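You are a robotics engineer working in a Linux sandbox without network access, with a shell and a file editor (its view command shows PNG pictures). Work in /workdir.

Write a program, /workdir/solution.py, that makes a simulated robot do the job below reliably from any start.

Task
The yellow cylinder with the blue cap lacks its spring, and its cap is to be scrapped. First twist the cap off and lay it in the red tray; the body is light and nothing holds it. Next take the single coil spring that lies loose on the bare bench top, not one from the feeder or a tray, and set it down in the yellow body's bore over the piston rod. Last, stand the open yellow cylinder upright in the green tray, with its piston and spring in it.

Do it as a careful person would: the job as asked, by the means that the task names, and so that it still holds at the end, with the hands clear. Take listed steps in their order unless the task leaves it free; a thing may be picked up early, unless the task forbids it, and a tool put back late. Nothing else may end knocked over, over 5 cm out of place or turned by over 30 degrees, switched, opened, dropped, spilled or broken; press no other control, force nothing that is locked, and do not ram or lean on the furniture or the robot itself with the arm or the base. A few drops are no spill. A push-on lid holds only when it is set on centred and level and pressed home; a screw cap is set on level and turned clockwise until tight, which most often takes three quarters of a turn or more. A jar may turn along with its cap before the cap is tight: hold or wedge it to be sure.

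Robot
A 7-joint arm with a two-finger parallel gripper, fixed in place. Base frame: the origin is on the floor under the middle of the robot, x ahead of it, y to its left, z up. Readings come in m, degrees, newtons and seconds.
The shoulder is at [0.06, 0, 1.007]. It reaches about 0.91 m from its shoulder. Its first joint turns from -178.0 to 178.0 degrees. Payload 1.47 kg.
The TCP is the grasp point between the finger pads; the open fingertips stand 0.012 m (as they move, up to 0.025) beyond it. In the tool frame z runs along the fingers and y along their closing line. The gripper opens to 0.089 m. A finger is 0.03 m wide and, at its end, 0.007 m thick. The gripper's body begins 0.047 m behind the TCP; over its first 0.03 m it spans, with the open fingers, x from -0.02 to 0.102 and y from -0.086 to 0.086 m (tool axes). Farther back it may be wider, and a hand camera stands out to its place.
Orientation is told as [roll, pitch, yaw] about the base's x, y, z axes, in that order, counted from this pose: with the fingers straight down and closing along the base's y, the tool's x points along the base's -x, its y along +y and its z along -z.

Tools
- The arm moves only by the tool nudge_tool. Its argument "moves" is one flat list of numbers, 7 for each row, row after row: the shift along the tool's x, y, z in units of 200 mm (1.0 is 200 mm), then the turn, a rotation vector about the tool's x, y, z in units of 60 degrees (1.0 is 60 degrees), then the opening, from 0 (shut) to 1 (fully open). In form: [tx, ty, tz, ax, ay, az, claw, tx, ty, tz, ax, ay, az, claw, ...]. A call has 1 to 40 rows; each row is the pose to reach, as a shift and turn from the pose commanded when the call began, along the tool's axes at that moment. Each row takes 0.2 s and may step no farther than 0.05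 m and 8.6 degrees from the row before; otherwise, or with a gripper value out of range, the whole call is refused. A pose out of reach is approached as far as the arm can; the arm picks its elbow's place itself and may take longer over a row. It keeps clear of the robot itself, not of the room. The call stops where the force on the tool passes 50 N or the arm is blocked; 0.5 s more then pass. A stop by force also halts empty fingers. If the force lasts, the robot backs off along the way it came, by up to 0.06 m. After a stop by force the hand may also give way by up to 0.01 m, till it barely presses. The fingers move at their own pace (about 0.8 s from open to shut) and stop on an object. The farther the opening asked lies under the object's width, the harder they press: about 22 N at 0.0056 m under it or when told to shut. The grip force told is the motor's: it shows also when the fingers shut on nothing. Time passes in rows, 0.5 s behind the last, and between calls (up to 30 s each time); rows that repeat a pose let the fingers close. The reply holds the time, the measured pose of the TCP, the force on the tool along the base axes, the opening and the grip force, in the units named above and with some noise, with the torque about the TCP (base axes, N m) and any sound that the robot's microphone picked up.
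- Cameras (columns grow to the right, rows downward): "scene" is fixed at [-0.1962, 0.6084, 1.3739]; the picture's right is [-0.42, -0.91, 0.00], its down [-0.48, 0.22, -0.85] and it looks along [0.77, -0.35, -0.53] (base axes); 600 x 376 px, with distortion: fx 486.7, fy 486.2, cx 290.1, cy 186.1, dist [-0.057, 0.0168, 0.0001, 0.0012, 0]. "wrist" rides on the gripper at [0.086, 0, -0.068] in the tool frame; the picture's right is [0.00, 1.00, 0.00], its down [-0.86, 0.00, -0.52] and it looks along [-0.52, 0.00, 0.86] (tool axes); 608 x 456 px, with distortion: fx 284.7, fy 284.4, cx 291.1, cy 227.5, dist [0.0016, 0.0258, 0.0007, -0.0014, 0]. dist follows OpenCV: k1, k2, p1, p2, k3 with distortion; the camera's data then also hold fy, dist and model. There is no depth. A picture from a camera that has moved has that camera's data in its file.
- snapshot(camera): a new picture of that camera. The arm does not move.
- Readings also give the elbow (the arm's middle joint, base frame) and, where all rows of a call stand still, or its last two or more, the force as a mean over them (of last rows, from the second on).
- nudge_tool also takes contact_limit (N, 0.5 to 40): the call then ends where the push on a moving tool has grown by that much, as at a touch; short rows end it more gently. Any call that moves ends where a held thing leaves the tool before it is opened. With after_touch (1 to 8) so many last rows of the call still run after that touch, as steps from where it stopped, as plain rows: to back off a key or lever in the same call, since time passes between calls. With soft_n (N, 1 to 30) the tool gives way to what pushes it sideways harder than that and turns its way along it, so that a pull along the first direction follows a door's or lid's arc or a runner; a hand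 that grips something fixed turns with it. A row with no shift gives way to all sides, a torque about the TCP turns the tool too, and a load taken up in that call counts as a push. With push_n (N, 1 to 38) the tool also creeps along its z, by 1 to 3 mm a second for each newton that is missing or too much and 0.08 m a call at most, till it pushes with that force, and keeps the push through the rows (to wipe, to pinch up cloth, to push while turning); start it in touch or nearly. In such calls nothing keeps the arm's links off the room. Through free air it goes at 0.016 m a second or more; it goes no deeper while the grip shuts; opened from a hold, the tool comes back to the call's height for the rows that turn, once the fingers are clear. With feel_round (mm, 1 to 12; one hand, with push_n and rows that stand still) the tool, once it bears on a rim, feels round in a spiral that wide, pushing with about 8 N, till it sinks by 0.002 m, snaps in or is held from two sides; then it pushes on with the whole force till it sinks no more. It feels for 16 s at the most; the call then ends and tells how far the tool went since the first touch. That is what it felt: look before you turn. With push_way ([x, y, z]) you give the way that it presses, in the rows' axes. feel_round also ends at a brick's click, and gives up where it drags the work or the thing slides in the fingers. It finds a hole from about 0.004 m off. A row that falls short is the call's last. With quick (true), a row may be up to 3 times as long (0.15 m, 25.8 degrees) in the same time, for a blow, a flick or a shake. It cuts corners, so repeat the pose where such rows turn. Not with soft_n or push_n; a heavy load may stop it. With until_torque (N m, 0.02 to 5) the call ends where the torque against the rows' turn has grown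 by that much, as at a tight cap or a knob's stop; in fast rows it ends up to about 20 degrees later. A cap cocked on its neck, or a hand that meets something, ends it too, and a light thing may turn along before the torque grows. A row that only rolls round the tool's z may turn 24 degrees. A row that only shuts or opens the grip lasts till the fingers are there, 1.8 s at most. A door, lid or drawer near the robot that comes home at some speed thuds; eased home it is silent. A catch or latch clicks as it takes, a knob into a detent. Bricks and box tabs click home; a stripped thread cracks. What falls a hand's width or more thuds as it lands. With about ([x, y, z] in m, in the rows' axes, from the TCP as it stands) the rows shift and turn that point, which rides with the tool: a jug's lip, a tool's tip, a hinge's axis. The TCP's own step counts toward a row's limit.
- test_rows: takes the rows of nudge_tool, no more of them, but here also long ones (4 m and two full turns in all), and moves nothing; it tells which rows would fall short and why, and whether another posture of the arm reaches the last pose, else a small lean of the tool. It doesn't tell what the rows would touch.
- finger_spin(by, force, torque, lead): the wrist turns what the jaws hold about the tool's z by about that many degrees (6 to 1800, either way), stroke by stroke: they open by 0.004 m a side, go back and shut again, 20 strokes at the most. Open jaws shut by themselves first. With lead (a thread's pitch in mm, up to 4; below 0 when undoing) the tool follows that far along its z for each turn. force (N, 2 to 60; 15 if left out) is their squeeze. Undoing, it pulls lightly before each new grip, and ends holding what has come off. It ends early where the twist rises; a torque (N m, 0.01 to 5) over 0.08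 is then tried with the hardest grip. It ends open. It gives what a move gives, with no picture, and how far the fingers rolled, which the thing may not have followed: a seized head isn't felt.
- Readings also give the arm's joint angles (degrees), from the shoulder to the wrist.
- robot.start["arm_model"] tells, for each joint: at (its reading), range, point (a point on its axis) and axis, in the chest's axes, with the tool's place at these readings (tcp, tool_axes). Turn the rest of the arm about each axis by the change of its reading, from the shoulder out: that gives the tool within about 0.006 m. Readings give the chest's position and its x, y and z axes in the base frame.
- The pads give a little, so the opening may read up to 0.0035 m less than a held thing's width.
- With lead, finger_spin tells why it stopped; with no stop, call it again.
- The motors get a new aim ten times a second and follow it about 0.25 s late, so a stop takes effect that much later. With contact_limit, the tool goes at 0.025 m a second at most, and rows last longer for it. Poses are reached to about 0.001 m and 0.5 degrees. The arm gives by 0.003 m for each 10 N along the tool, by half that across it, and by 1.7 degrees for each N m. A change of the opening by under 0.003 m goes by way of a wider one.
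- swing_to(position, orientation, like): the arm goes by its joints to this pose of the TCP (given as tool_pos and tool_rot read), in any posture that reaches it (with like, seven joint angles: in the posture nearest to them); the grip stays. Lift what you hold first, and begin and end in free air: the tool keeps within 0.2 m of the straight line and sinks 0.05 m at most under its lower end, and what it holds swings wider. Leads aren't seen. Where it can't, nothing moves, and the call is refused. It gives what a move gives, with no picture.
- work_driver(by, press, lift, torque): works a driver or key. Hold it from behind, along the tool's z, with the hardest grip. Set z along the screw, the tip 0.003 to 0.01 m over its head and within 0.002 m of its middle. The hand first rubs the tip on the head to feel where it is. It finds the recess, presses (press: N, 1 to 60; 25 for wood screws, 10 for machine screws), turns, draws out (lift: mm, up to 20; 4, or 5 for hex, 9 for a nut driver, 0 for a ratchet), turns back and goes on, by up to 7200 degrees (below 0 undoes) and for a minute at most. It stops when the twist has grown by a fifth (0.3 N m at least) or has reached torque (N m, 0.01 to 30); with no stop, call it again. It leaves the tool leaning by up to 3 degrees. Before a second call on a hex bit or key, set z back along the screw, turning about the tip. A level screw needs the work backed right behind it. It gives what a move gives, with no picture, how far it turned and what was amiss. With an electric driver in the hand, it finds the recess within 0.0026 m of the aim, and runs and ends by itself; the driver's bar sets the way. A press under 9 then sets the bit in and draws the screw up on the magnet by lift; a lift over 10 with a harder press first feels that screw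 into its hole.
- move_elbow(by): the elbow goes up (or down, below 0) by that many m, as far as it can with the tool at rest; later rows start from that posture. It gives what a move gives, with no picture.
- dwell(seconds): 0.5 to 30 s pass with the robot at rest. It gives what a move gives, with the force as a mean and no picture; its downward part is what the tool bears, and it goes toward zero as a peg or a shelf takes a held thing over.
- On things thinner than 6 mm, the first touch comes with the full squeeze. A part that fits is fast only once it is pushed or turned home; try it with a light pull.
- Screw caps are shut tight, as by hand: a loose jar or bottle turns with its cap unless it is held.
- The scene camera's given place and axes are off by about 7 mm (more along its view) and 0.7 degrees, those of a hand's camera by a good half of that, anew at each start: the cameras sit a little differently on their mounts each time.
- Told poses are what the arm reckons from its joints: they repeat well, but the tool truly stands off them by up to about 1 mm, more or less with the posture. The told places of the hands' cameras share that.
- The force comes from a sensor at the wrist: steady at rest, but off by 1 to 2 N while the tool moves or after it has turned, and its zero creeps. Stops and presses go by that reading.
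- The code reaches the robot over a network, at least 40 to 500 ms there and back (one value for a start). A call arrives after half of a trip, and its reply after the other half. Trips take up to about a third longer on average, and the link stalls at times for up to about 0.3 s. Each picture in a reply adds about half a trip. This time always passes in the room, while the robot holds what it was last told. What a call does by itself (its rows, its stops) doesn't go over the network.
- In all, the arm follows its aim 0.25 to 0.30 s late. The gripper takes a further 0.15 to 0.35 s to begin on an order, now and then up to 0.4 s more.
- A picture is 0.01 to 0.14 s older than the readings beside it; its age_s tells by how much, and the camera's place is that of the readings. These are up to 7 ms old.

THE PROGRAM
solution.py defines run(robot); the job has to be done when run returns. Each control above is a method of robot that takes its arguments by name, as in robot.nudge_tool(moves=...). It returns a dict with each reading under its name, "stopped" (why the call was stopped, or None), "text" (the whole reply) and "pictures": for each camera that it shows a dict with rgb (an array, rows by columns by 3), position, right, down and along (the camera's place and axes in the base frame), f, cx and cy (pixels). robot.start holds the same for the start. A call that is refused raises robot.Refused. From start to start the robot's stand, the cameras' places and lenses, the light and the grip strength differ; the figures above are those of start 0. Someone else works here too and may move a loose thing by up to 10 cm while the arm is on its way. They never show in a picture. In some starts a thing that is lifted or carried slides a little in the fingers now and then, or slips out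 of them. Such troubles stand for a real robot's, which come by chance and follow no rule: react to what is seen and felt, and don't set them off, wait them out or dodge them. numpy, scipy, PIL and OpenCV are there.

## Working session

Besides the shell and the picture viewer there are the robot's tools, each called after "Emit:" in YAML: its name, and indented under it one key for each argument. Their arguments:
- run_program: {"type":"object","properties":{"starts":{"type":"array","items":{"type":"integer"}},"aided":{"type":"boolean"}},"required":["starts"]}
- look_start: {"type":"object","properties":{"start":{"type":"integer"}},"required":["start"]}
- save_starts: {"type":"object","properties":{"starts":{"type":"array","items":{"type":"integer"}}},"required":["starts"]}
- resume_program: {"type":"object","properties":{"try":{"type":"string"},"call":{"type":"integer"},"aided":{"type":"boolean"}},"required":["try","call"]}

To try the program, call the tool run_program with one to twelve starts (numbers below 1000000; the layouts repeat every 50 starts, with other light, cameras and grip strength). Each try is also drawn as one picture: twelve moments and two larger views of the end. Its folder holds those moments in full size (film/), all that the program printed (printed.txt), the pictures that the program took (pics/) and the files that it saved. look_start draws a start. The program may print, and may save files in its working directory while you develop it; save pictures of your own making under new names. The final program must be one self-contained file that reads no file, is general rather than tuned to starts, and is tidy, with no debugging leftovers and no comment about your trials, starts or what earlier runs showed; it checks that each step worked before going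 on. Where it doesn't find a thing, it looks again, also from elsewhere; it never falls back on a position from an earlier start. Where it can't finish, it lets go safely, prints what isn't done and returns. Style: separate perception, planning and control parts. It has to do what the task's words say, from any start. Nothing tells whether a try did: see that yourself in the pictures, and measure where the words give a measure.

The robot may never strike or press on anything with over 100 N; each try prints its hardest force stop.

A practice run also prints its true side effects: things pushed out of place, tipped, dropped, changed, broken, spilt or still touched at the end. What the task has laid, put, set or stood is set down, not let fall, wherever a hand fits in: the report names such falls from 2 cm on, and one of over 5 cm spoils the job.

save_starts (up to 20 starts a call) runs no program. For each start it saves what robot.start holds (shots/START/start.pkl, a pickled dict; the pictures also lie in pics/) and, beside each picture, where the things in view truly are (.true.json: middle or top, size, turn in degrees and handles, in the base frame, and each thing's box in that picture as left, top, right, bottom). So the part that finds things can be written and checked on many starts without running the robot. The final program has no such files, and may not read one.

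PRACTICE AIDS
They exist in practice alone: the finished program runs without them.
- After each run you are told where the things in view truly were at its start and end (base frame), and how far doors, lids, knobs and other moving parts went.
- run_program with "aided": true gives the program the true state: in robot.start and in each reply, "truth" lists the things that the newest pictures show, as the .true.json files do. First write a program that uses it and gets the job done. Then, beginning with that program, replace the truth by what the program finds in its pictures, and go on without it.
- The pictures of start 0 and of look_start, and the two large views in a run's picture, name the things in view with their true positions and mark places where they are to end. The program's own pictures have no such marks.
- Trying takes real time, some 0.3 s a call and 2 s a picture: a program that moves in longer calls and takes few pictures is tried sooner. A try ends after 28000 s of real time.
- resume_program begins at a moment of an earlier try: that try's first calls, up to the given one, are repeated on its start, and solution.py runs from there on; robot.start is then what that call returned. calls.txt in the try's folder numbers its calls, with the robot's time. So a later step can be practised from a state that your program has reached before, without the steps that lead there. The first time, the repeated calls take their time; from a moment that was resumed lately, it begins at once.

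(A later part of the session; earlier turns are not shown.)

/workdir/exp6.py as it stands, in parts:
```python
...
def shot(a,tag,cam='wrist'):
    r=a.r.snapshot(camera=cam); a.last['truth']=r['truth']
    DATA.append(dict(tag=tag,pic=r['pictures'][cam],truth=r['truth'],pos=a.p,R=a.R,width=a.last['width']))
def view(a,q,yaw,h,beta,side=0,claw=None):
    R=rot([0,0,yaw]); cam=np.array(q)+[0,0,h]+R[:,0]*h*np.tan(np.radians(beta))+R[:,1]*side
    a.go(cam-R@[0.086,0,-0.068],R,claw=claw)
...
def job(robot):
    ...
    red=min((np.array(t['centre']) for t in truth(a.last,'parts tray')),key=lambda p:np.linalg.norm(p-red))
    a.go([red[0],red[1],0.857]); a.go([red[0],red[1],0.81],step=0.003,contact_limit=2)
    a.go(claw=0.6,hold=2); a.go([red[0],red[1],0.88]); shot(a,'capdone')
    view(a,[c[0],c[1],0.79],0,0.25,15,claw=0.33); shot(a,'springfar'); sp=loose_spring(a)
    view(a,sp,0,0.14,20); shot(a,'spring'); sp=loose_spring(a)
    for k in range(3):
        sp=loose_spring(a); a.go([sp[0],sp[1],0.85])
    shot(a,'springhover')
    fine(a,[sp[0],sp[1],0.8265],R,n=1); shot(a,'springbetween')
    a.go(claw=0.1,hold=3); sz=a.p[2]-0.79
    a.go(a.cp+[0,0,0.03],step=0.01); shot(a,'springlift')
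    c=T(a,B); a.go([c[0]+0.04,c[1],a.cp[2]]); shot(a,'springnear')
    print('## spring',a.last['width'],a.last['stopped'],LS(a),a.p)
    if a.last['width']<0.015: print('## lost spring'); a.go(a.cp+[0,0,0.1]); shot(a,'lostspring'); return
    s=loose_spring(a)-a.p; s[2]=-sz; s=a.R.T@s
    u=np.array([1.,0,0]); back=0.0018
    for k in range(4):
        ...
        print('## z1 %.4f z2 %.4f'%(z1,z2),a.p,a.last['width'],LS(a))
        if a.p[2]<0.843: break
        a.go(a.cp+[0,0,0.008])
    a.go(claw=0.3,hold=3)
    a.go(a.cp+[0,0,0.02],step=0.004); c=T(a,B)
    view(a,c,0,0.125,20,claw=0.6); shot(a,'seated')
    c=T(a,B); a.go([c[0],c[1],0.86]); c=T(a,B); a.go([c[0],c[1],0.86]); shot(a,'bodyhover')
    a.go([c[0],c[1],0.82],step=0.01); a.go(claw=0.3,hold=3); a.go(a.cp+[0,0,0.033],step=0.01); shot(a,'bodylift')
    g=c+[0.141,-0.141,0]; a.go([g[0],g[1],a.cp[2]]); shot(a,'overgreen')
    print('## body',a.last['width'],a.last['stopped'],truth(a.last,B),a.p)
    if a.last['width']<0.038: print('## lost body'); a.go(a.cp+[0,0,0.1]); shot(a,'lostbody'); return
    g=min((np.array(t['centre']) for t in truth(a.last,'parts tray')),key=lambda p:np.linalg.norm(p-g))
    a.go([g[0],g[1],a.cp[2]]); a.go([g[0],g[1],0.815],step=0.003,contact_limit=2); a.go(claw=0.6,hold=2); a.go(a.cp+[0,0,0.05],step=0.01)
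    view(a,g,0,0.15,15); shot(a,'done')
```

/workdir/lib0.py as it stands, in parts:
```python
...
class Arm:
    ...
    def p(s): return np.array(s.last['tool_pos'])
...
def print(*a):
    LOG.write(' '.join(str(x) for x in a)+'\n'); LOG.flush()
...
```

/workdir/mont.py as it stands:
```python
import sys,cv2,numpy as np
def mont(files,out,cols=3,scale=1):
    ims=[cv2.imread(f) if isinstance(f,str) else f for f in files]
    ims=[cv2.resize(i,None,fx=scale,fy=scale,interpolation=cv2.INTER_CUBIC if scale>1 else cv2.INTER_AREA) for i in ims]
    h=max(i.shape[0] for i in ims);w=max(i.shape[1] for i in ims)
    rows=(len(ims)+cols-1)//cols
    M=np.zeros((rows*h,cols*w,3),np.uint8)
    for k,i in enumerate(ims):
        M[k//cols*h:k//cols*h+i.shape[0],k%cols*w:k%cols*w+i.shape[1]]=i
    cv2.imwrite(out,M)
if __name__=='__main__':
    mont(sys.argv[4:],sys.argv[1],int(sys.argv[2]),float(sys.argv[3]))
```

View /workdir/v/c.png

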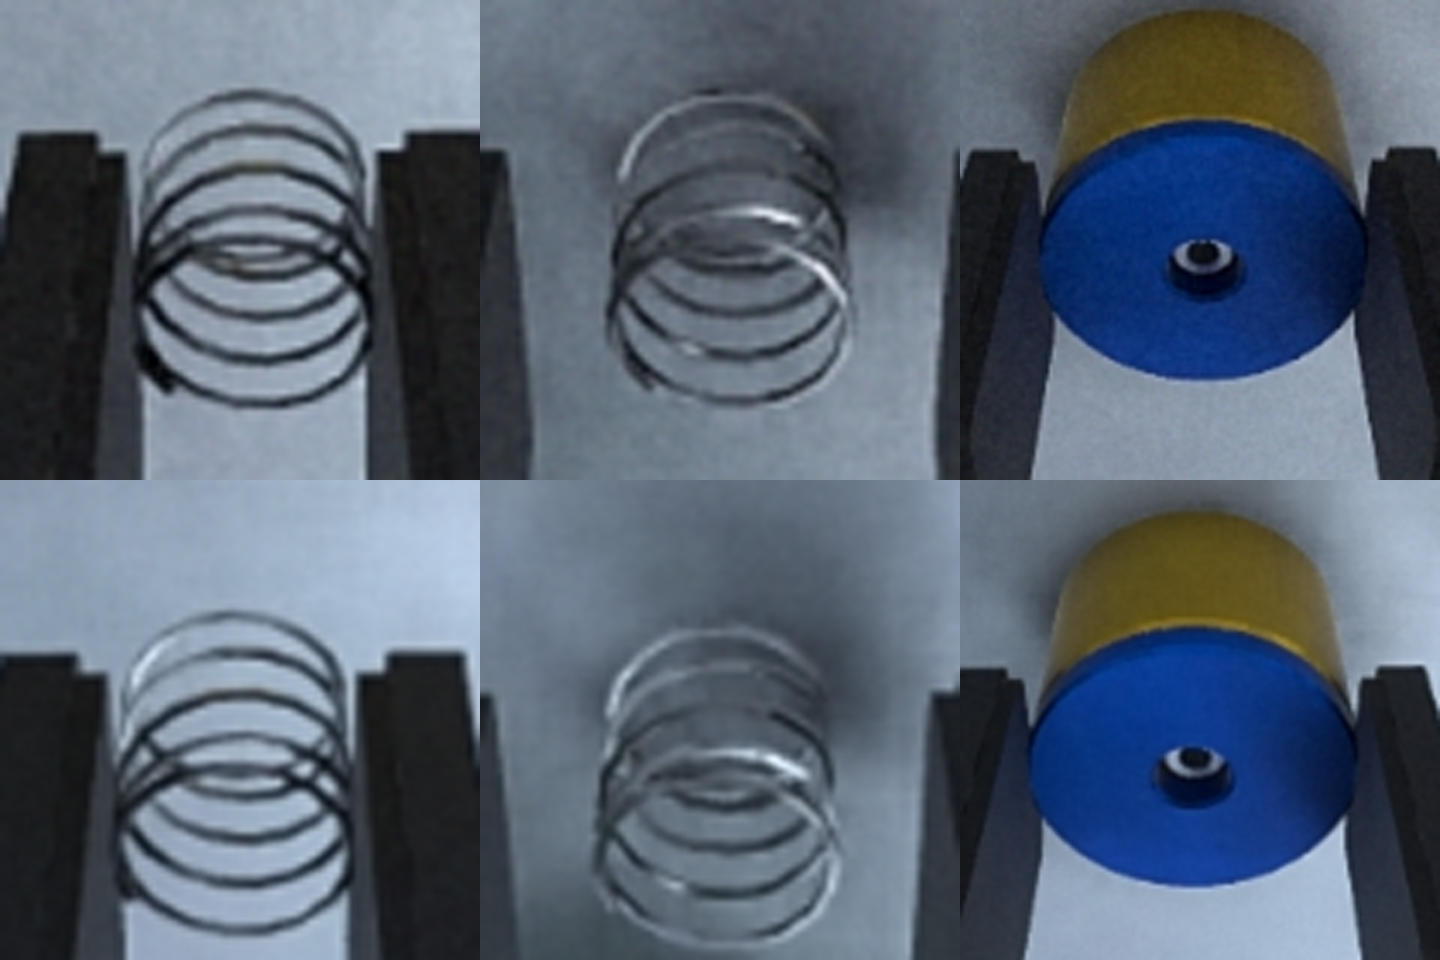

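```bash
mkdir -p /workdir/src && cd /workdir && cat > src/p1.py <<'E'
import cv2
import numpy as np
from scipy import ndimage, optimize
from scipy.spatial.transform import Rotation

UP = np.array([0.0, 0.0, 1.0])
BODY_R, BODY_H = 0.020, 0.025
CAP_RIM, CAP_H = 0.004, 0.010
TRAY_H = 0.025
TURN = np.linspace(0, 2 * np.pi, 48, endpoint=False)
CIRCLE = np.stack([np.cos(TURN), np.sin(TURN), 0 * TURN], axis=1)
COLOUR_LEVEL = {"blue": 0.40, "yellow": 0.25, "red": 0.28, "green": 0.16}

def turn(vector):
    return Rotation.from_rotvec(vector).as_matrix()

class Camera:
    def __init__(self, picture, mount=np.zeros(6)):
        self.picture = picture
        self.focal = np.array([picture["f"], picture.get("fy", picture["f"])])
        self.middle = np.array([picture["cx"], picture["cy"]])
        axes = np.array([picture["right"], picture["down"], picture["along"]], float).T
        self.place = np.array(picture["position"], float) + axes @ mount[:3]
        self.axes = axes @ turn(mount[3:])
    def depth(self, points):
        return (np.asarray(points) - self.place) @ self.axes[:, 2]
    def pixels(self, points):
        local = (np.asarray(points) - self.place) @ self.axes
        return local[..., :2] / np.maximum(local[..., 2:], 1e-3) * self.focal + self.middle
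    def rays(self, pixels):
        flat = (np.asarray(pixels, float) - self.middle) / self.focal
        return np.concatenate([flat, np.ones_like(flat[..., :1])], axis=-1) @ self.axes.T
    def on_level(self, pixels, z):
        rays = self.rays(pixels)
        return self.place + rays * (z - self.place[2]) / np.minimum(rays[..., 2:], -1e-3)

class View(Camera):
    def __init__(self, picture, mount=np.zeros(6)):
        super().__init__(picture, mount)
        rgb = np.asarray(picture["rgb"], np.float32)
        self.size = np.array(rgb.shape[1::-1])
        lens = np.array([[self.focal[0], 0, self.middle[0]], [0, self.focal[1], self.middle[1]], [0, 0, 1]])
        maps = cv2.initUndistortRectifyMap(lens, np.array(picture.get("dist", np.zeros(5)), float), None, lens, tuple(int(n) for n in self.size), cv2.CV_32FC1)
        rgb = cv2.remap(rgb, *maps, cv2.INTER_CUBIC, borderMode=cv2.BORDER_REPLICATE)
        self.inside = ndimage.binary_erosion((maps[0] > 0) & (maps[0] < self.size[0] - 1) & (maps[1] > 0) & (maps[1] < self.size[1] - 1), iterations=2)
        high, low = rgb.max(2), rgb.min(2)
        pale = (high - low < 0.4 * high) & (high < 250)
        pale &= high >= np.median(high[pale])
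        self.rgb = rgb / np.median(rgb[pale], axis=0)
        self.grey = self.rgb.mean(2)
        r, g, b = cv2.split(cv2.GaussianBlur(self.rgb, (0, 0), 0.7))
        self.chroma = {"blue": b - (r + g) / 2, "yellow": (r + g) / 2 - b, "red": r - (g + b) / 2, "green": g - (r + b) / 2}
        high = np.maximum(np.maximum(r, g), b)
        excess = {"blue": b - np.maximum(r, g), "yellow": np.minimum(r, g) - b - np.abs(r - g) * 0.5, "red": r - np.maximum(g, b) - np.abs(g - b) * 0.5, "green": g - np.maximum(r, b)}
        self.excess = {k: v / (high + 0.05) for k, v in excess.items()}
        self.masks = {name: excess[name] > level * (high + 0.05) for name, level in COLOUR_LEVEL.items()}
        self.coloured = np.any(list(self.masks.values()), axis=0)
        self.dark = ndimage.binary_opening((high < 0.42) & ~self.coloured, iterations=2)

def sample(image, pixels):
    return ndimage.map_coordinates(image, [pixels[..., 1], pixels[..., 0]], order=1, mode="nearest")
E
cat > t1.py <<'E'
import pickle,sys,time
exec(open('src/p1.py').read())
from mont import mont
ims=[]
def vis(v):
    o=np.clip(v.grey*120,0,255).astype(np.uint8)[...,None].repeat(3,2)
    for k,c in dict(blue=(255,0,0),yellow=(0,255,255),red=(0,0,255),green=(0,255,0)).items(): o[v.masks[k]]=c
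    o[v.dark]=(90,0,90)
    return o
for n in (2,5,9):
    D=pickle.load(open(f'runs/017_start{n}/data.pkl','rb'))
    for tag in ('over','caplift','overred','lean','overgreen'):
        d=[x for x in D if x['tag']==tag][0]; t=time.time(); v=View(d['pic']); dt=time.time()-t; ims.append(vis(v))
for n in (20,32,28,16,34):
    s=pickle.load(open(f'shots/{n}/start.pkl','rb')); ims.append(vis(View(s['pictures']['wrist'])))
for n in (20,32,28,16,34):
    s=pickle.load(open(f'shots/{n}/start.pkl','rb')); ims.append(vis(View(s['pictures']['scene'])))
print(dt)
mont(ims,'v/c.png',5,0.5)
E
python3 t1.py
```

```text
0.04555320739746094
```

View /workdir/v/c.png

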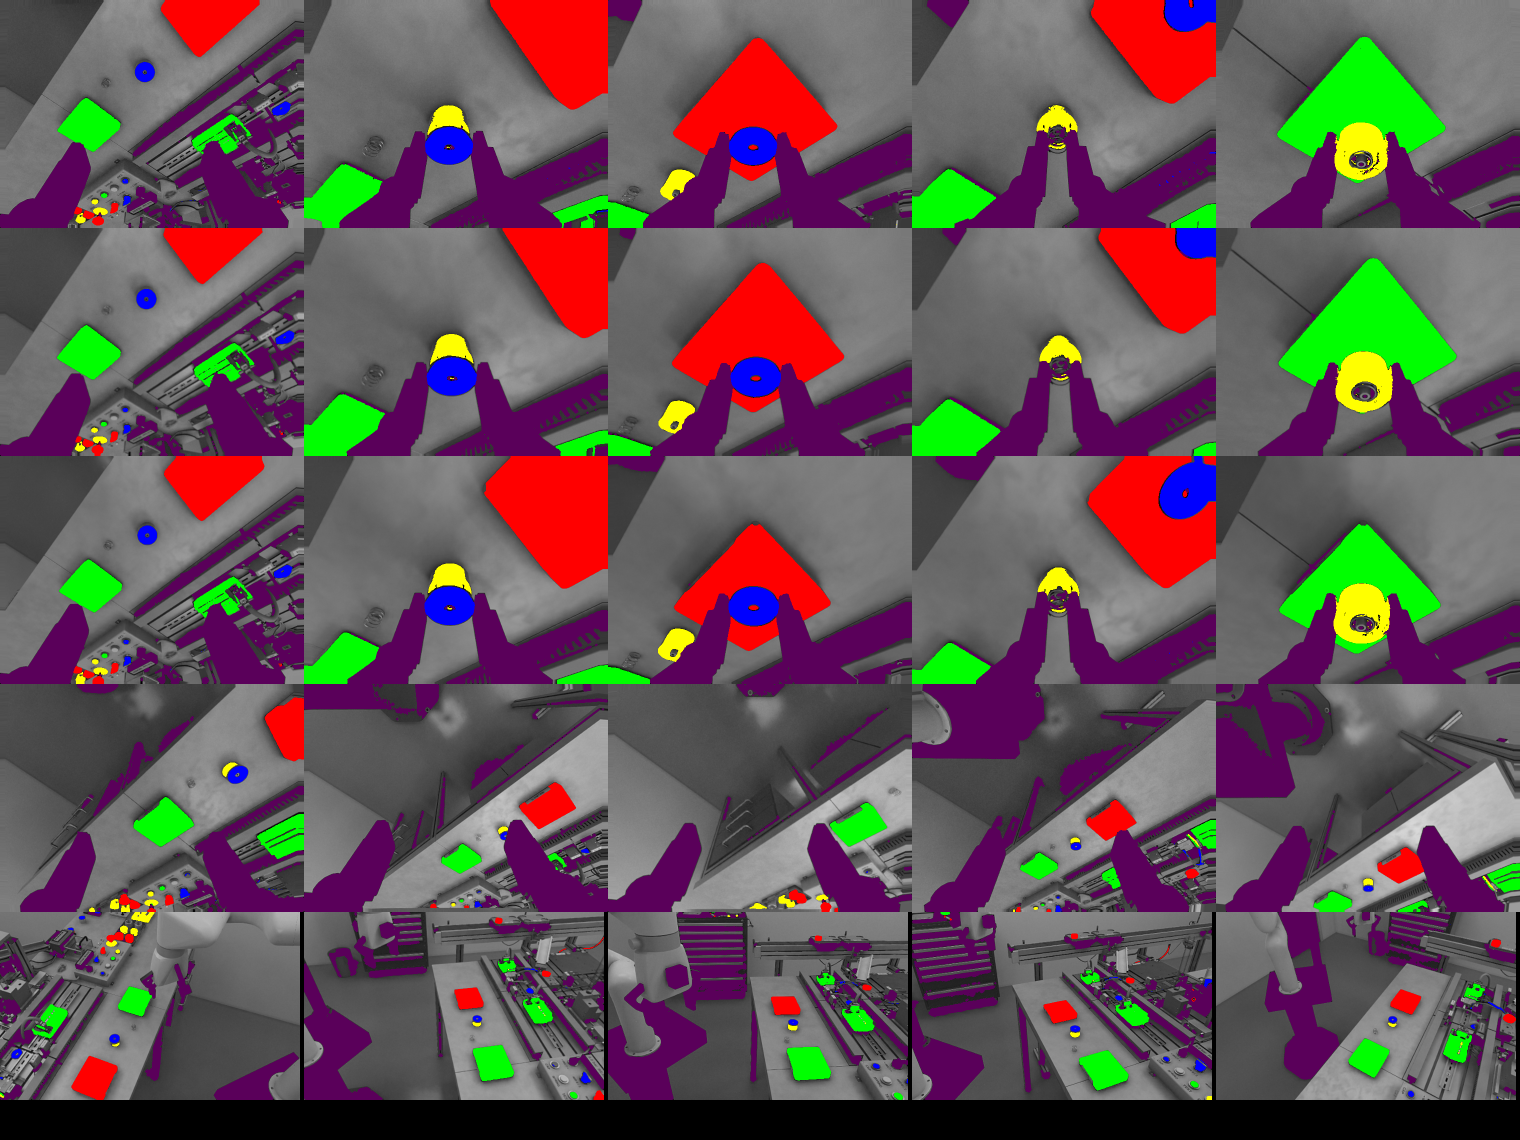

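```bash
cd /workdir && cat > src/p2.py <<'E'
from collections import namedtuple
Fit = namedtuple("Fit", "pose edges seen agree")
COVERS = {"blue": (), "yellow": ("blue",), "red": ("blue", "yellow"), "green": ("blue", "yellow")}

def drum(top, height, radius=BODY_R):
    rim = np.asarray(top) + radius * CIRCLE
    return np.vstack([rim, rim - height * UP])

def tray_corners(pose, bench):
    x, y, yaw, length, width = pose
    signs = np.array([[1, 1, 0], [-1, 1, 0], [-1, -1, 0], [1, -1, 0]])
    foot = (signs * [length / 2, width / 2, 0]) @ turn(yaw * UP).T + [x, y, bench]
    return np.vstack([foot, foot + TRAY_H * UP])

def outline(camera, points):
    pixels = camera.pixels(points)
    corners = pixels[cv2.convexHull(pixels.astype(np.float32), returnPoints=False)[:, 0]]
    sides = np.roll(corners, -1, axis=0) - corners
    lengths = np.linalg.norm(sides, axis=1) + 1e-9
    return corners, np.stack([sides[:, 1], -sides[:, 0]], axis=1) / lengths[:, None], lengths

def off_outline(camera, points, pixels):
    corners, normals, _ = outline(camera, points)
    return (pixels @ normals.T - (corners * normals).sum(1)).max(1)

def find_edges(view, colour, points, reach, count=90):
    corners, normals, lengths = outline(view, points)
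    ends = np.cumsum(lengths)
    along = (np.arange(count) + 0.5) * ends[-1] / count
    side = np.searchsorted(ends, along)
    normals = normals[side]
    spots = corners[side] + (along - ends[side] + lengths[side])[:, None] * np.stack([-normals[:, 1], normals[:, 0]], 1)
    steps = np.arange(-reach - 1.5, reach + 1.6, 0.5)
    profile = sample(view.chroma[colour], spots[:, None] + steps[:, None] * normals[:, None])
    fall = profile[:, :-4] - profile[:, 4:]
    inner = sample(view.masks[colour].astype(np.float32), spots[:, None] + (steps[2:-2, None] - 2.5) * normals[:, None])
    outer = sample(view.masks[colour].astype(np.float32), spots[:, None] + (steps[2:-2, None] + 2.5) * normals[:, None])
    best = 1 + np.argmax((fall * (inner > 0.5) * (outer < 0.5))[:, 1:-1], axis=1)
    rows = np.arange(count)
    before, peak, after = fall[rows, best - 1], fall[rows, best], fall[rows, best + 1]
    shift = np.clip((before - after) / (2 * np.minimum(before + after - 2 * peak, -1e-6)), -1, 1)
    edges = spots + (steps[best + 2] + 0.5 * shift)[:, None] * normals
    hidden = np.any([view.dark, ~view.inside] + [view.masks[c] for c in COVERS[colour]], axis=0).astype(np.float32)
    clear = sample(hidden, spots + 3 * normals) < 0.1
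    found = clear & (sample(hidden, edges + 3 * normals) < 0.1) & (peak > 0.04) & (inner[rows, best] > 0.5) & (outer[rows, best] < 0.5)
    return edges[found], clear.sum() / count, count

def fit_outline(view, colour, shape, pose, scale=0.001, reaches=(12, 5, 2.5)):
    pose = np.array(pose, float)
    for reach in reaches:
        edges, seen, count = find_edges(view, colour, shape(pose), reach)
        if len(edges) < 12:
            return None
        start = pose
        step = optimize.least_squares(lambda d: off_outline(view, shape(start + d * scale), edges), 0 * start,
                                      loss="cauchy", f_scale=reach / 5, diff_step=None, max_nfev=25, ftol=1e-4).x
        pose = start + step * scale
    near = np.abs(off_outline(view, shape(pose), edges)) < 1.5
    return Fit(pose, edges[near], seen, near.sum() / (seen * count))

def blobs(view, colour, least=40):
    mask = cv2.morphologyEx(view.masks[colour].astype(np.uint8), cv2.MORPH_CLOSE, np.ones((3, 3), np.uint8))
    contours = cv2.findContours(mask, cv2.RETR_EXTERNAL, cv2.CHAIN_APPROX_NONE)[0]
    return [c[:, 0].astype(np.float32) for c in contours if cv2.contourArea(c) >= least]

def fit_mount(views, edges, top, top_known):
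    spread = np.array([0.004] * 3 + [0.007] * 3 + [1, 1, 1e-5 if top_known else 1, 0.0003])
    def misses(x):
        shape = drum(top + x[6:9], CAP_RIM, BODY_R + x[9])
        return [off_outline(Camera(v.picture, x[:6]), shape, e) for v, e in zip(views, edges)]
    x = 1e-3 * optimize.least_squares(lambda y: np.concatenate(misses(1e-3 * y) + [3e-3 * y / spread]), np.zeros(10), ftol=1e-6).x
    return x[:6], top + x[6:9], max(np.sqrt(np.mean(m ** 2)) for m in misses(x)), x[9]
E
cat > t2.py <<'E'
import pickle,sys,time
exec(open('src/p1.py').read()); exec(open('src/p2.py').read())
np.set_printoptions(precision=2,suppress=True,linewidth=200)
def T(d,name):
    t=[x for x in d['truth'] if x['name']==name]
    return np.array(min(t,key=lambda t:np.linalg.norm(t['centre'][:2]))['centre']) if t else None
B='finished narrow-bore cylinder'
M={}
for n in (1,2,4,5,6,7,8,9):
    D=pickle.load(open(f'runs/017_start{n}/data.pkl','rb'))
    cal=[d for d in D if d['tag']=='cal']; c=T(cal[0],B); top=np.array([c[0],c[1],0.819])
    vs=[View(d['pic']) for d in cal]; t=time.time()
    fs=[fit_outline(v,'blue',lambda p:drum(p,CAP_RIM),top,reaches=(20,10,5,2.5)) for v in vs]
    t1=time.time()-t
    print(n,[ (round(f.seen,2),round(f.agree,2)) for f in fs], np.array([(f.pose-top)*1000 for f in fs]).std(0))
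    for known in (False,True):
        t=time.time(); m,p,e,dr=fit_mount(vs,[f.edges for f in fs],top,known)
        print('   ',m[:3]*1000,np.degrees(m[3:]),(p-top)*1000,round(e,2),round(dr*1000,2),round(t1,2),round(time.time()-t,2))
    M[n]=m
    o=[]
    for d in D:
        if d['tag'] in ('hover','twisted','capgrip','springfar','spring','springnear','lean','seated','bodyhover'):
            v=View(d['pic'],m); c=T(d,B)
            if d['tag'] in ('hover','twisted','capgrip'): f=fit_outline(v,'blue',lambda p:drum([p[0],p[1],0.819],CAP_RIM),c[:2])
            else: f=fit_outline(v,'yellow',lambda p:drum([p[0],p[1],0.815],BODY_H),c[:2])
            o.append(f"{d['tag'][:7]}{(f.pose-c[:2])*1000} {f.seen:.1f}/{f.agree:.1f}" if f else d['tag']+' none')
    print('    ',' '.join(o))
pickle.dump(M,open('mounts.pkl','wb'))
E
python3 t2.py
```

```text
1 [(np.float64(1.0), np.float64(1.0)), (np.float64(1.0), np.float64(1.0)), (np.float64(1.0), np.float64(1.0)), (np.float64(1.0), np.float64(1.0)), (np.float64(1.0), np.float64(1.0)), (np.float64(1.0), np.float64(1.0))] [1.72 2.84 1.36]
    [-1.67 -1.77 -1.09] [ 0.    0.02 -0.13] [ 0.43 -0.03  0.17] 0.46 -0.23 0.07 0.02
    [-1.67 -1.85 -0.95] [ 0.    0.02 -0.13] [ 0.43 -0.03  0.  ] 0.46 -0.23 0.07 0.04
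     hover[-0.14 -0.52] 0.8/0.8 twisted[ 1.06 -0.09] 1.0/1.0 capgrip[ 1.97 -0.76] 0.7/0.9 springf[5.34 0.71] 1.0/0.6 spring[ 0.71 -0.27] 1.0/0.7 springn[0.51 0.28] 1.0/0.6 lean[1.32 0.3 ] 0.8/0.4 seated[ 0.26 -0.65] 1.0/0.6 bodyhov[ 0.8  -0.39] 1.0/0.9
2 [(np.float64(1.0), np.float64(1.0)), (np.float64(1.0), np.float64(1.0)), (np.float64(1.0), np.float64(1.0)), (np.float64(1.0), np.float64(1.0)), (np.float64(1.0), np.float64(1.0)), (np.float64(1.0), np.float64(1.0))] [0.8  1.54 1.55]
    [-0.02  1.5   0.88] [-0.04  0.33  0.3 ] [0.76 0.68 2.12] 0.35 -0.33 0.07 0.03
    [-0.01  0.42  2.68] [-0.04  0.32  0.3 ] [0.77 0.69 0.  ] 0.35 -0.33 0.07 0.03
     hover[0.19 0.38] 0.8/0.7 twisted[0.82 0.46] 1.0/1.0 capgrip[0.78 0.52] 0.7/0.9 springf[0.2  0.63] 1.0/0.7 spring[ 0.03 -0.07] 1.0/0.6 springn[-0.51  0.45] 1.0/0.6 lean[0.31 0.3 ] 0.8/0.5 seated[0.04 1.14] 1.0/0.6 bodyhov[0.95 1.27] 1.0/0.8
4 [(np.float64(1.0), np.float64(1.0)), (np.float64(1.0), np.float64(1.0)), (np.float64(1.0), np.float64(1.0)), (np.float64(1.0), np.float64(1.0)), (np.float64(1.0), np.float64(1.0)), (np.float64(1.0), np.float64(1.0))] [1.28 3.52 1.88]
    [2.59 1.33 0.88] [-0.37  0.37 -0.12] [0.62 0.42 2.21] 0.4 -0.33 0.08 0.03
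    [2.6  0.2  2.76] [-0.37  0.37 -0.11] [0.62 0.43 0.  ] 0.4 -0.33 0.08 0.03
     hover[0.05 0.13] 0.8/0.7 twisted[ 0.07 -0.25] 1.0/0.9 capgrip[ 0.53 -0.04] 0.7/0.7 springf[-0.42  0.06] 1.0/0.7 spring[-0.16 -0.23] 1.0/0.6 springn[-0.92 -0.26] 1.0/0.6 lean[ 0.22 -0.27] 0.8/0.4 seated[-0.94  0.38] 1.0/0.6 bodyhov[0.16 0.61] 1.0/0.7
5 [(np.float64(1.0), np.float64(1.0)), (np.float64(1.0), np.float64(1.0)), (np.float64(1.0), np.float64(1.0)), (np.float64(1.0), np.float64(1.0)), (np.float64(1.0), np.float64(1.0)), (np.float64(1.0), np.float64(1.0))] [2.99 1.13 1.83]
    [-2.31  2.93  1.76] [-0.21  0.29 -0.03] [-0.82 -0.3   7.82] 0.42 -0.4 0.07 0.03
    [-2.28 -1.07  8.42] [-0.21  0.28 -0.03] [-0.82 -0.29  0.  ] 0.43 -0.39 0.07 0.03
     hover[-1.33 -0.88] 0.8/0.7 twisted[-0.28 -0.68] 1.0/0.7 capgrip[-0.36 -0.08] 0.8/0.5 springf[-0.39  0.24] 1.0/0.7 spring[-0.05 -0.59] 1.0/0.5 springn[-0.81 -0.08] 1.0/0.6 lean[0.16 0.15] 0.8/0.4 seated[-1.68 -0.14] 1.0/0.6 bodyhov[-0.39  0.24] 1.0/0.5
6 [(np.float64(1.0), np.float64(1.0)), (np.float64(1.0), np.float64(1.0)), (np.float64(1.0), np.float64(1.0)), (np.float64(1.0), np.float64(1.0)), (np.float64(1.0), np.float64(1.0)), (np.float64(1.0), np.float64(1.0))] [2.65 1.87 1.16]
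    [ 1.21 -1.25 -0.89] [ 0.18 -0.04  0.13] [-0.41 -0.1   3.5 ] 0.41 -0.32 0.07 0.03
    [ 1.22 -3.04  2.08] [ 0.18 -0.04  0.13] [-0.42 -0.1   0.  ] 0.42 -0.32 0.07 0.03
     hover[-0.79 -0.61] 0.8/0.9 twisted[-0.26  0.26] 1.0/1.0 capgrip[-0.21 -0.69] 0.7/0.8 springf[-0.87  0.17] 1.0/0.7 spring[-0.79 -0.31] 1.0/0.6 springn[-1.09  0.02] 1.0/0.6 lean[-0.47  0.13] 0.8/0.5 seated[-0.95  0.15] 1.0/0.6 bodyhov[0.04 0.66] 1.0/0.7
7 [(np.float64(1.0), np.float64(1.0)), (np.float64(1.0), np.float64(1.0)), (np.float64(1.0), np.float64(1.0)), (np.float64(1.0), np.float64(1.0)), (np.float64(1.0), np.float64(1.0)), (np.float64(1.0), np.float64(1.0))] [1.44 2.75 1.7 ]
    [-2.88 -0.6  -0.33] [-0.13  0.14 -0.22] [ 0.12 -0.76 -1.44] 0.41 -0.35 0.06 0.03
    [-2.88  0.14 -1.55] [-0.13  0.14 -0.23] [ 0.12 -0.76 -0.  ] 0.4 -0.35 0.06 0.05
     hover[-0.01 -1.27] 0.8/0.9 twisted[ 0.4  -1.11] 1.0/0.8 capgrip[ 0.66 -1.43] 0.7/0.8 springf[-0.05 -0.31] 1.0/0.6 spring[ 0.37 -1.46] 1.0/0.6 springn[-0.71 -0.51] 1.0/0.6 lean[ 0.71 -0.78] 0.8/0.4 seated[-0.57 -0.92] 1.0/0.6 bodyhov[ 0.59 -0.47] 1.0/0.7
8 [(np.float64(1.0), np.float64(1.0)), (np.float64(1.0), np.float64(1.0)), (np.float64(1.0), np.float64(1.0)), (np.float64(1.0), np.float64(1.0)), (np.float64(1.0), np.float64(1.0)), (np.float64(1.0), np.float64(1.0))] [2.75 2.03 1.83]
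    [-0.04 -2.75 -1.64] [-0.32  0.25  0.14] [ 1.24  0.   -1.44] 0.39 -0.33 0.07 0.03
    [-0.04 -2.01 -2.86] [-0.32  0.25  0.14] [ 1.25  0.   -0.  ] 0.39 -0.33 0.07 0.03
     hover[ 0.81 -0.49] 0.8/0.8 twisted[ 0.86 -0.2 ] 1.0/1.0 capgrip[ 1.53 -0.26] 0.7/0.8 springf[5.94 0.34] 1.0/0.5 spring[ 0.71 -0.7 ] 1.0/0.6 springn[-0.06 -0.04] 1.0/0.6 lean[ 1.06 -0.04] 0.8/0.5 seated[0.49 0.03] 1.0/0.6 bodyhov[1.57 0.47] 1.0/0.7
9 [(np.float64(1.0), np.float64(1.0)), (np.float64(1.0), np.float64(1.0)), (np.float64(1.0), np.float64(1.0)), (np.float64(1.0), np.float64(1.0)), (np.float64(1.0), np.float64(1.0)), (np.float64(1.0), np.float64(1.0))] [1.05 1.3  1.53]
    [-0.04  1.31  0.81] [ 0.39  0.05 -0.18] [-0.06  0.37  6.87] 0.5 -0.33 0.07 0.03
    [-0.01 -2.22  6.65] [ 0.39  0.04 -0.17] [-0.03  0.38  0.  ] 0.5 -0.33 0.07 0.04
     hover[-0.2  -0.09] 0.9/0.7 twisted[0.31 0.67] 1.0/1.0 capgrip[0.25 0.64] 0.7/0.5 springf[ 0.64 -0.02] 1.0/0.8 spring[-0.39  0.22] 0.6/0.6 springn[-1.15  0.65] 1.0/0.6 lean[-0.21  0.72] 0.7/0.4 seated[-0.19  0.3 ] 1.0/0.6 bodyhov[0.83 0.58] 1.0/0.6
```

```bash
cd /workdir && cat > t3.py <<'E'
import pickle,sys,time
exec(open('src/p1.py').read()); exec(open('src/p2.py').read())
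from mont import mont
np.set_printoptions(precision=2,suppress=True,linewidth=200)
def T(d,name):
    t=[x for x in d['truth'] if x['name']==name]
    return np.array(min(t,key=lambda t:np.linalg.norm(t['centre'][:2]))['centre']) if t else None
B='finished narrow-bore cylinder'
M=pickle.load(open('mounts.pkl','rb'))
ims=[]
for n in (2,5,6):
    D=pickle.load(open(f'runs/017_start{n}/data.pkl','rb'))
    for d in D:
        if d['tag'] in ('springfar','springnear','lean','seated','bodyhover','done'):
            v=View(d['pic'],M[n]); c=T(d,B); z=0.815+(0.003 if d['tag']=='done' else 0)
            g=np.stack(np.meshgrid(np.arange(-125,125),np.arange(-125,125),indexing='ij'),-1)*0.0002
            P=np.concatenate([g+c[:2],np.full((250,250,1),z)],-1)
            o=np.clip(sample(v.chroma['yellow'],v.pixels(P))*230,0,255).astype(np.uint8)[...,None].repeat(3,2).copy()
            for r in (100,85): cv2.circle(o,(125,125),r,(0,0,255),1)
            ims.append(o)
mont(ims,'v/c.png',6,1)
E
python3 t3.py
```

```text
(no output)
```

View /workdir/v/c.png

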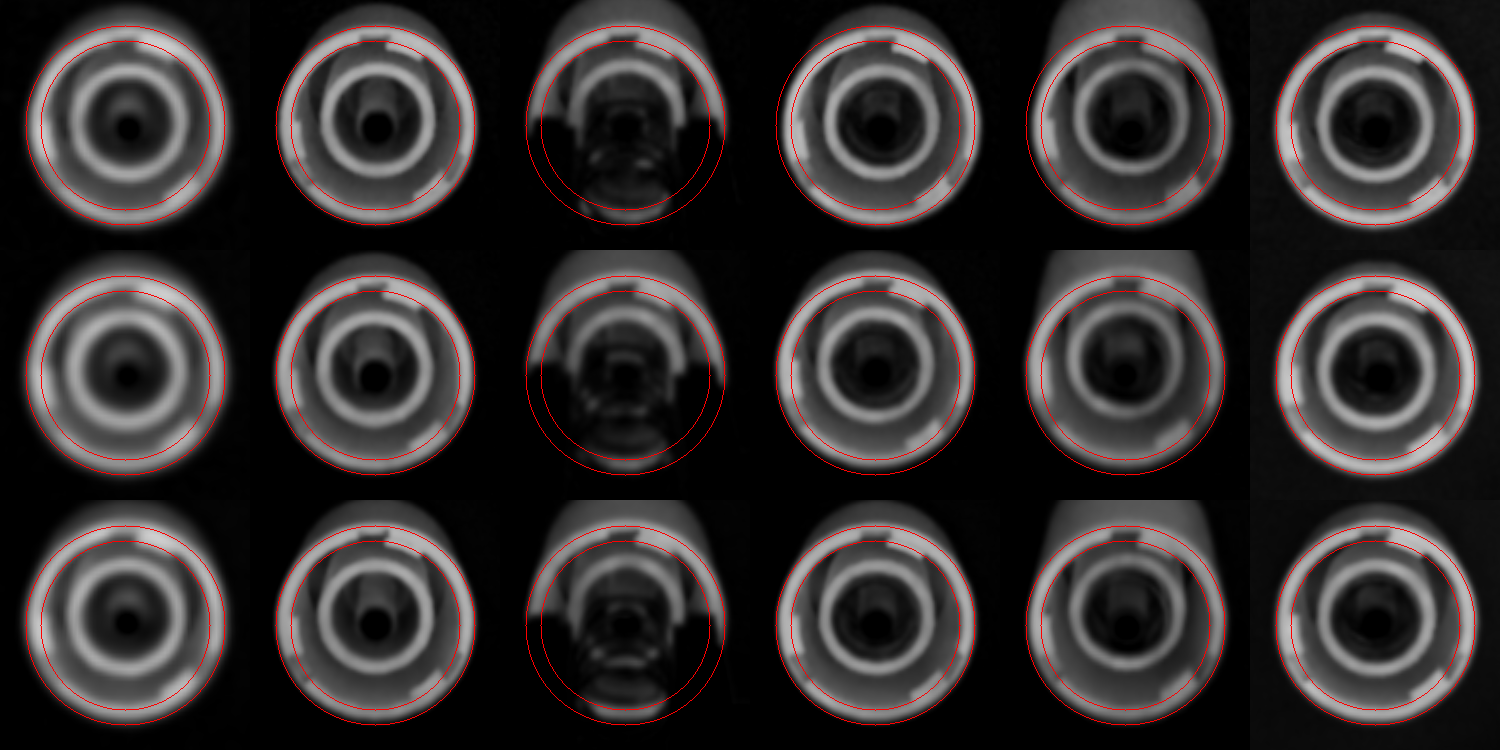

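```bash
cd /workdir && cat > t4.py <<'E'
import pickle,sys,time
exec(open('src/p1.py').read()); exec(open('src/p2.py').read())
from mont import mont
np.set_printoptions(precision=2,suppress=True,linewidth=200)
def T(d,name):
    t=[x for x in d['truth'] if x['name']==name]
    return np.array(min(t,key=lambda t:np.linalg.norm(t['centre'][:2]))['centre']) if t else None
B='finished narrow-bore cylinder'
M=pickle.load(open('mounts.pkl','rb'))
def ridge(v,c,r,z,d=0.0022):
    f=lambda rr: sample(v.chroma['yellow'],v.pixels(np.array([c[0],c[1],z])+rr*CIRCLE))
    return (f(r)-(f(r-d)+f(r+d))/2).mean()
ims=[]
for n in (1,2,4,5,6,7,8,9):
    D=pickle.load(open(f'runs/017_start{n}/data.pkl','rb'))
    o=[]
    for d in D:
        if d['tag'] in ('springfar','spring','springlift','springnear','lean'):
            v=View(d['pic'],M[n]); c=T(d,B)
            if c is None: continue
            a=optimize.minimize(lambda x:-ridge(v,c[:2]+x[:2]*1e-3,0.0185+x[2]*1e-3,0.815),np.zeros(3),method='Nelder-Mead',options=dict(initial_simplex=np.vstack([np.zeros(3),np.eye(3)*.5])))
            b=optimize.minimize(lambda x:-ridge(v,c[:2]+x[:2]*1e-3,0.0105+x[2]*1e-3,0.8117),np.zeros(3),method='Nelder-Mead',options=dict(initial_simplex=np.vstack([np.zeros(3),np.eye(3)*.5])))
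            print(n,d['tag'].ljust(11),a.x,b.x,round(-a.fun,2),round(-b.fun,2))
E
python3 t4.py
cat > t5.py <<'E'
import pickle,sys,time
exec(open('src/p1.py').read()); exec(open('src/p2.py').read())
from mont import mont
np.set_printoptions(precision=2,suppress=True,linewidth=200)
M=pickle.load(open('mounts.pkl','rb'))
ims=[]
def helix(x,hand):
    cx,cy,r,z0,H,turns,ph,flat,fp=x
    t=np.linspace(0,turns,300)
    z=np.interp(t,[0,flat,turns-flat,turns],[0,fp*flat,H-fp*flat,H])
    a=hand*2*np.pi*t+ph
    return np.stack([cx+r*np.cos(a),cy+r*np.sin(a),z0+z],1)*1e-3
for n in (2,6,1,4):
    D=pickle.load(open(f'runs/017_start{n}/data.pkl','rb'))
    d=[x for x in D if x['tag']=='springnear'][0]; g=[x for x in D if x['tag']=='springbetween'][0]
    v=View(d['pic'],M[n]); base=d['pos']-[0,0,g['pos'][2]-0.79]
    dark=cv2.morphologyEx(v.grey,cv2.MORPH_BLACKHAT,np.ones((5,5),np.uint8))
    dark=cv2.GaussianBlur(np.sqrt(dark),(0,0),0.6)
    best=None
    for hand in (1,-1):
      for turns in (4.5,5):
        for ph in np.arange(0,6.28,0.785):
          for cx in (-1,0,1):
            f=lambda y:-sample(dark,v.pixels(base+helix([y[0],y[1],y[2],0.5,y[3],turns,y[4],y[5],y[6]],hand))).mean()
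            x0=np.array([cx,0,8.2,16,ph,0.5,1.5])
            r=optimize.minimize(f,x0,method='Nelder-Mead',options=dict(maxfev=500,initial_simplex=np.vstack([x0,x0+np.diag([.5,.5,.2,.5,.3,.2,.5])])))
            if best is None or r.fun<best[0]: best=(r.fun,hand,turns,r.x)
    print(n,best)
    _,hand,turns,y=best
    px=v.pixels(base+helix([y[0],y[1],y[2],0.5,y[3],turns,y[4],y[5],y[6]],hand)); c=px.mean(0).astype(int)
    im=cv2.resize(np.clip(v.grey[c[1]-35:c[1]+35,c[0]-35:c[0]+35]*200,0,255).astype(np.uint8),None,fx=7,fy=7,interpolation=cv2.INTER_CUBIC)[...,None].repeat(3,2).copy()
    for p in px: cv2.circle(im,tuple(((p-c+35.5)*7).astype(int).tolist()),1,(0,0,255),-1)
    ims.append(im)
mont(ims,'v/c.png',2,1)
E
python3 t5.py
```

```text
1 springfar   [ 0.28  0.38 -0.21] [0.48 0.37 0.03] 0.32 0.34
1 spring      [ 0.57 -0.11  0.04] [ 0.72  0.29 -0.01] 0.44 0.53
1 springlift  [0.74 0.67 0.09] [1.12 1.1  0.05] 0.36 0.44
1 springnear  [0.63 0.33 0.07] [0.94 0.34 0.08] 0.41 0.43
1 lean        [0.96 0.37 0.27] [ 1.08  0.28 -0.02] 0.17 0.16
2 springfar   [ 0.12  0.65 -0.24] [ 0.37  0.67 -0.03] 0.36 0.38
2 spring      [-0.17  0.08  0.07] [-0.    0.52 -0.04] 0.46 0.55
2 springlift  [-0.13  0.26 -0.01] [ 0.37  0.66 -0.04] 0.4 0.46
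2 springnear  [-0.21  0.53 -0.11] [ 0.13  0.44 -0.04] 0.44 0.48
2 lean        [-0.5   0.31  0.01] [-0.19  0.3  -0.07] 0.22 0.24
4 springfar   [-0.55  0.1  -0.28] [-0.25  0.04  0.01] 0.34 0.36
4 spring      [-0.33 -0.05  0.08] [-0.14  0.33 -0.  ] 0.45 0.53
4 springlift  [-0.6  -0.52 -0.08] [-0.18 -0.12 -0.03] 0.38 0.44
4 springnear  [-0.69 -0.2  -0.06] [-0.3  -0.25 -0.01] 0.42 0.46
4 lean        [-0.69 -0.11 -0.08] [-0.5  -0.29 -0.2 ] 0.22 0.21
5 springfar   [-0.5   0.3  -0.33] [-0.19  0.36  0.02] 0.3 0.32
5 spring      [-0.31 -0.41  0.01] [-0.08  0.09 -0.02] 0.44 0.51
5 springlift  [-0.4  -0.43 -0.02] [0.04 0.06 0.01] 0.36 0.42
5 springnear  [-0.43 -0.12 -0.14] [-0.07 -0.16 -0.01] 0.4 0.42
5 lean        [-0.89  0.23 -0.08] [-0.6   0.04 -0.17] 0.2 0.21
6 springfar   [-1.05  0.22 -0.22] [-0.73  0.18  0.05] 0.34 0.37
6 spring      [-0.96 -0.17  0.08] [-0.71  0.23 -0.03] 0.45 0.52
6 springlift  [-0.17 -1.01 -0.92] [ 0.51 -0.64 -1.45] 0.17 0.24
6 springnear  [-0.85  0.1  -0.03] [-0.45  0.02 -0.02] 0.4 0.43
6 lean        [-1.13  0.2   0.04] [-0.91  0.1  -0.06] 0.22 0.23
7 springfar   [-0.12 -0.3  -0.37] [ 0.2  -0.31  0.02] 0.29 0.32
7 spring      [ 0.19 -1.19 -0.04] [ 0.42 -0.78 -0.01] 0.43 0.5
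7 springlift  [-0.09 -0.78 -0.03] [ 0.34 -0.36  0.01] 0.35 0.41
7 springnear  [-0.4  -0.51 -0.14] [-0.03 -0.51  0.03] 0.4 0.43
7 lean        [-0.51 -0.61 -0.16] [-0.1  -0.86 -0.06] 0.18 0.17
8 springfar   [ 0.5   0.08 -0.33] [ 0.83 -0.    0.03] 0.32 0.34
8 spring      [ 0.52 -0.5   0.04] [ 0.73 -0.05 -0.01] 0.44 0.52
8 springlift  [ 0.57 -0.44 -0.01] [0.97 0.   0.02] 0.38 0.44
8 springnear  [ 0.18  0.06 -0.11] [ 0.61 -0.02  0.  ] 0.42 0.46
8 lean        [0.22 0.02 0.12] [ 0.4   0.08 -0.12] 0.21 0.22
9 springfar   [ 0.46  0.01 -0.27] [ 0.72 -0.09  0.04] 0.33 0.36
9 spring      [ 0.2 -0.9 -0.3] [-0.05 -0.25 -0.11] 0.33 0.58
9 springlift  [-0.43  0.37 -0.04] [-0.2   0.82 -0.04] 0.42 0.5
9 springnear  [-0.82  0.76 -0.16] [-0.4   0.72 -0.05] 0.44 0.48
9 lean        [-1.08  0.71 -0.02] [-0.89  0.59 -0.14] 0.2 0.22
2 (np.float64(-0.5544470548629761), 1, 4.5, array([-1.16,  1.16,  8.13, 16.05,  0.91,  0.5 ,  0.26]))
6 (np.float64(-0.5286983251571655), 1, 4.5, array([-0.45,  0.58,  8.14, 16.19,  0.63,  0.49,  0.33]))
1 (np.float64(-0.5180266499519348), 1, 4.5, array([ 1.14,  0.32,  8.08, 15.66,  0.91,  0.49, -0.32]))
4 (np.float64(-0.4828766882419586), 1, 4.5, array([-0.72,  0.3 ,  8.07, 16.59,  0.69,  0.54,  1.11]))
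```

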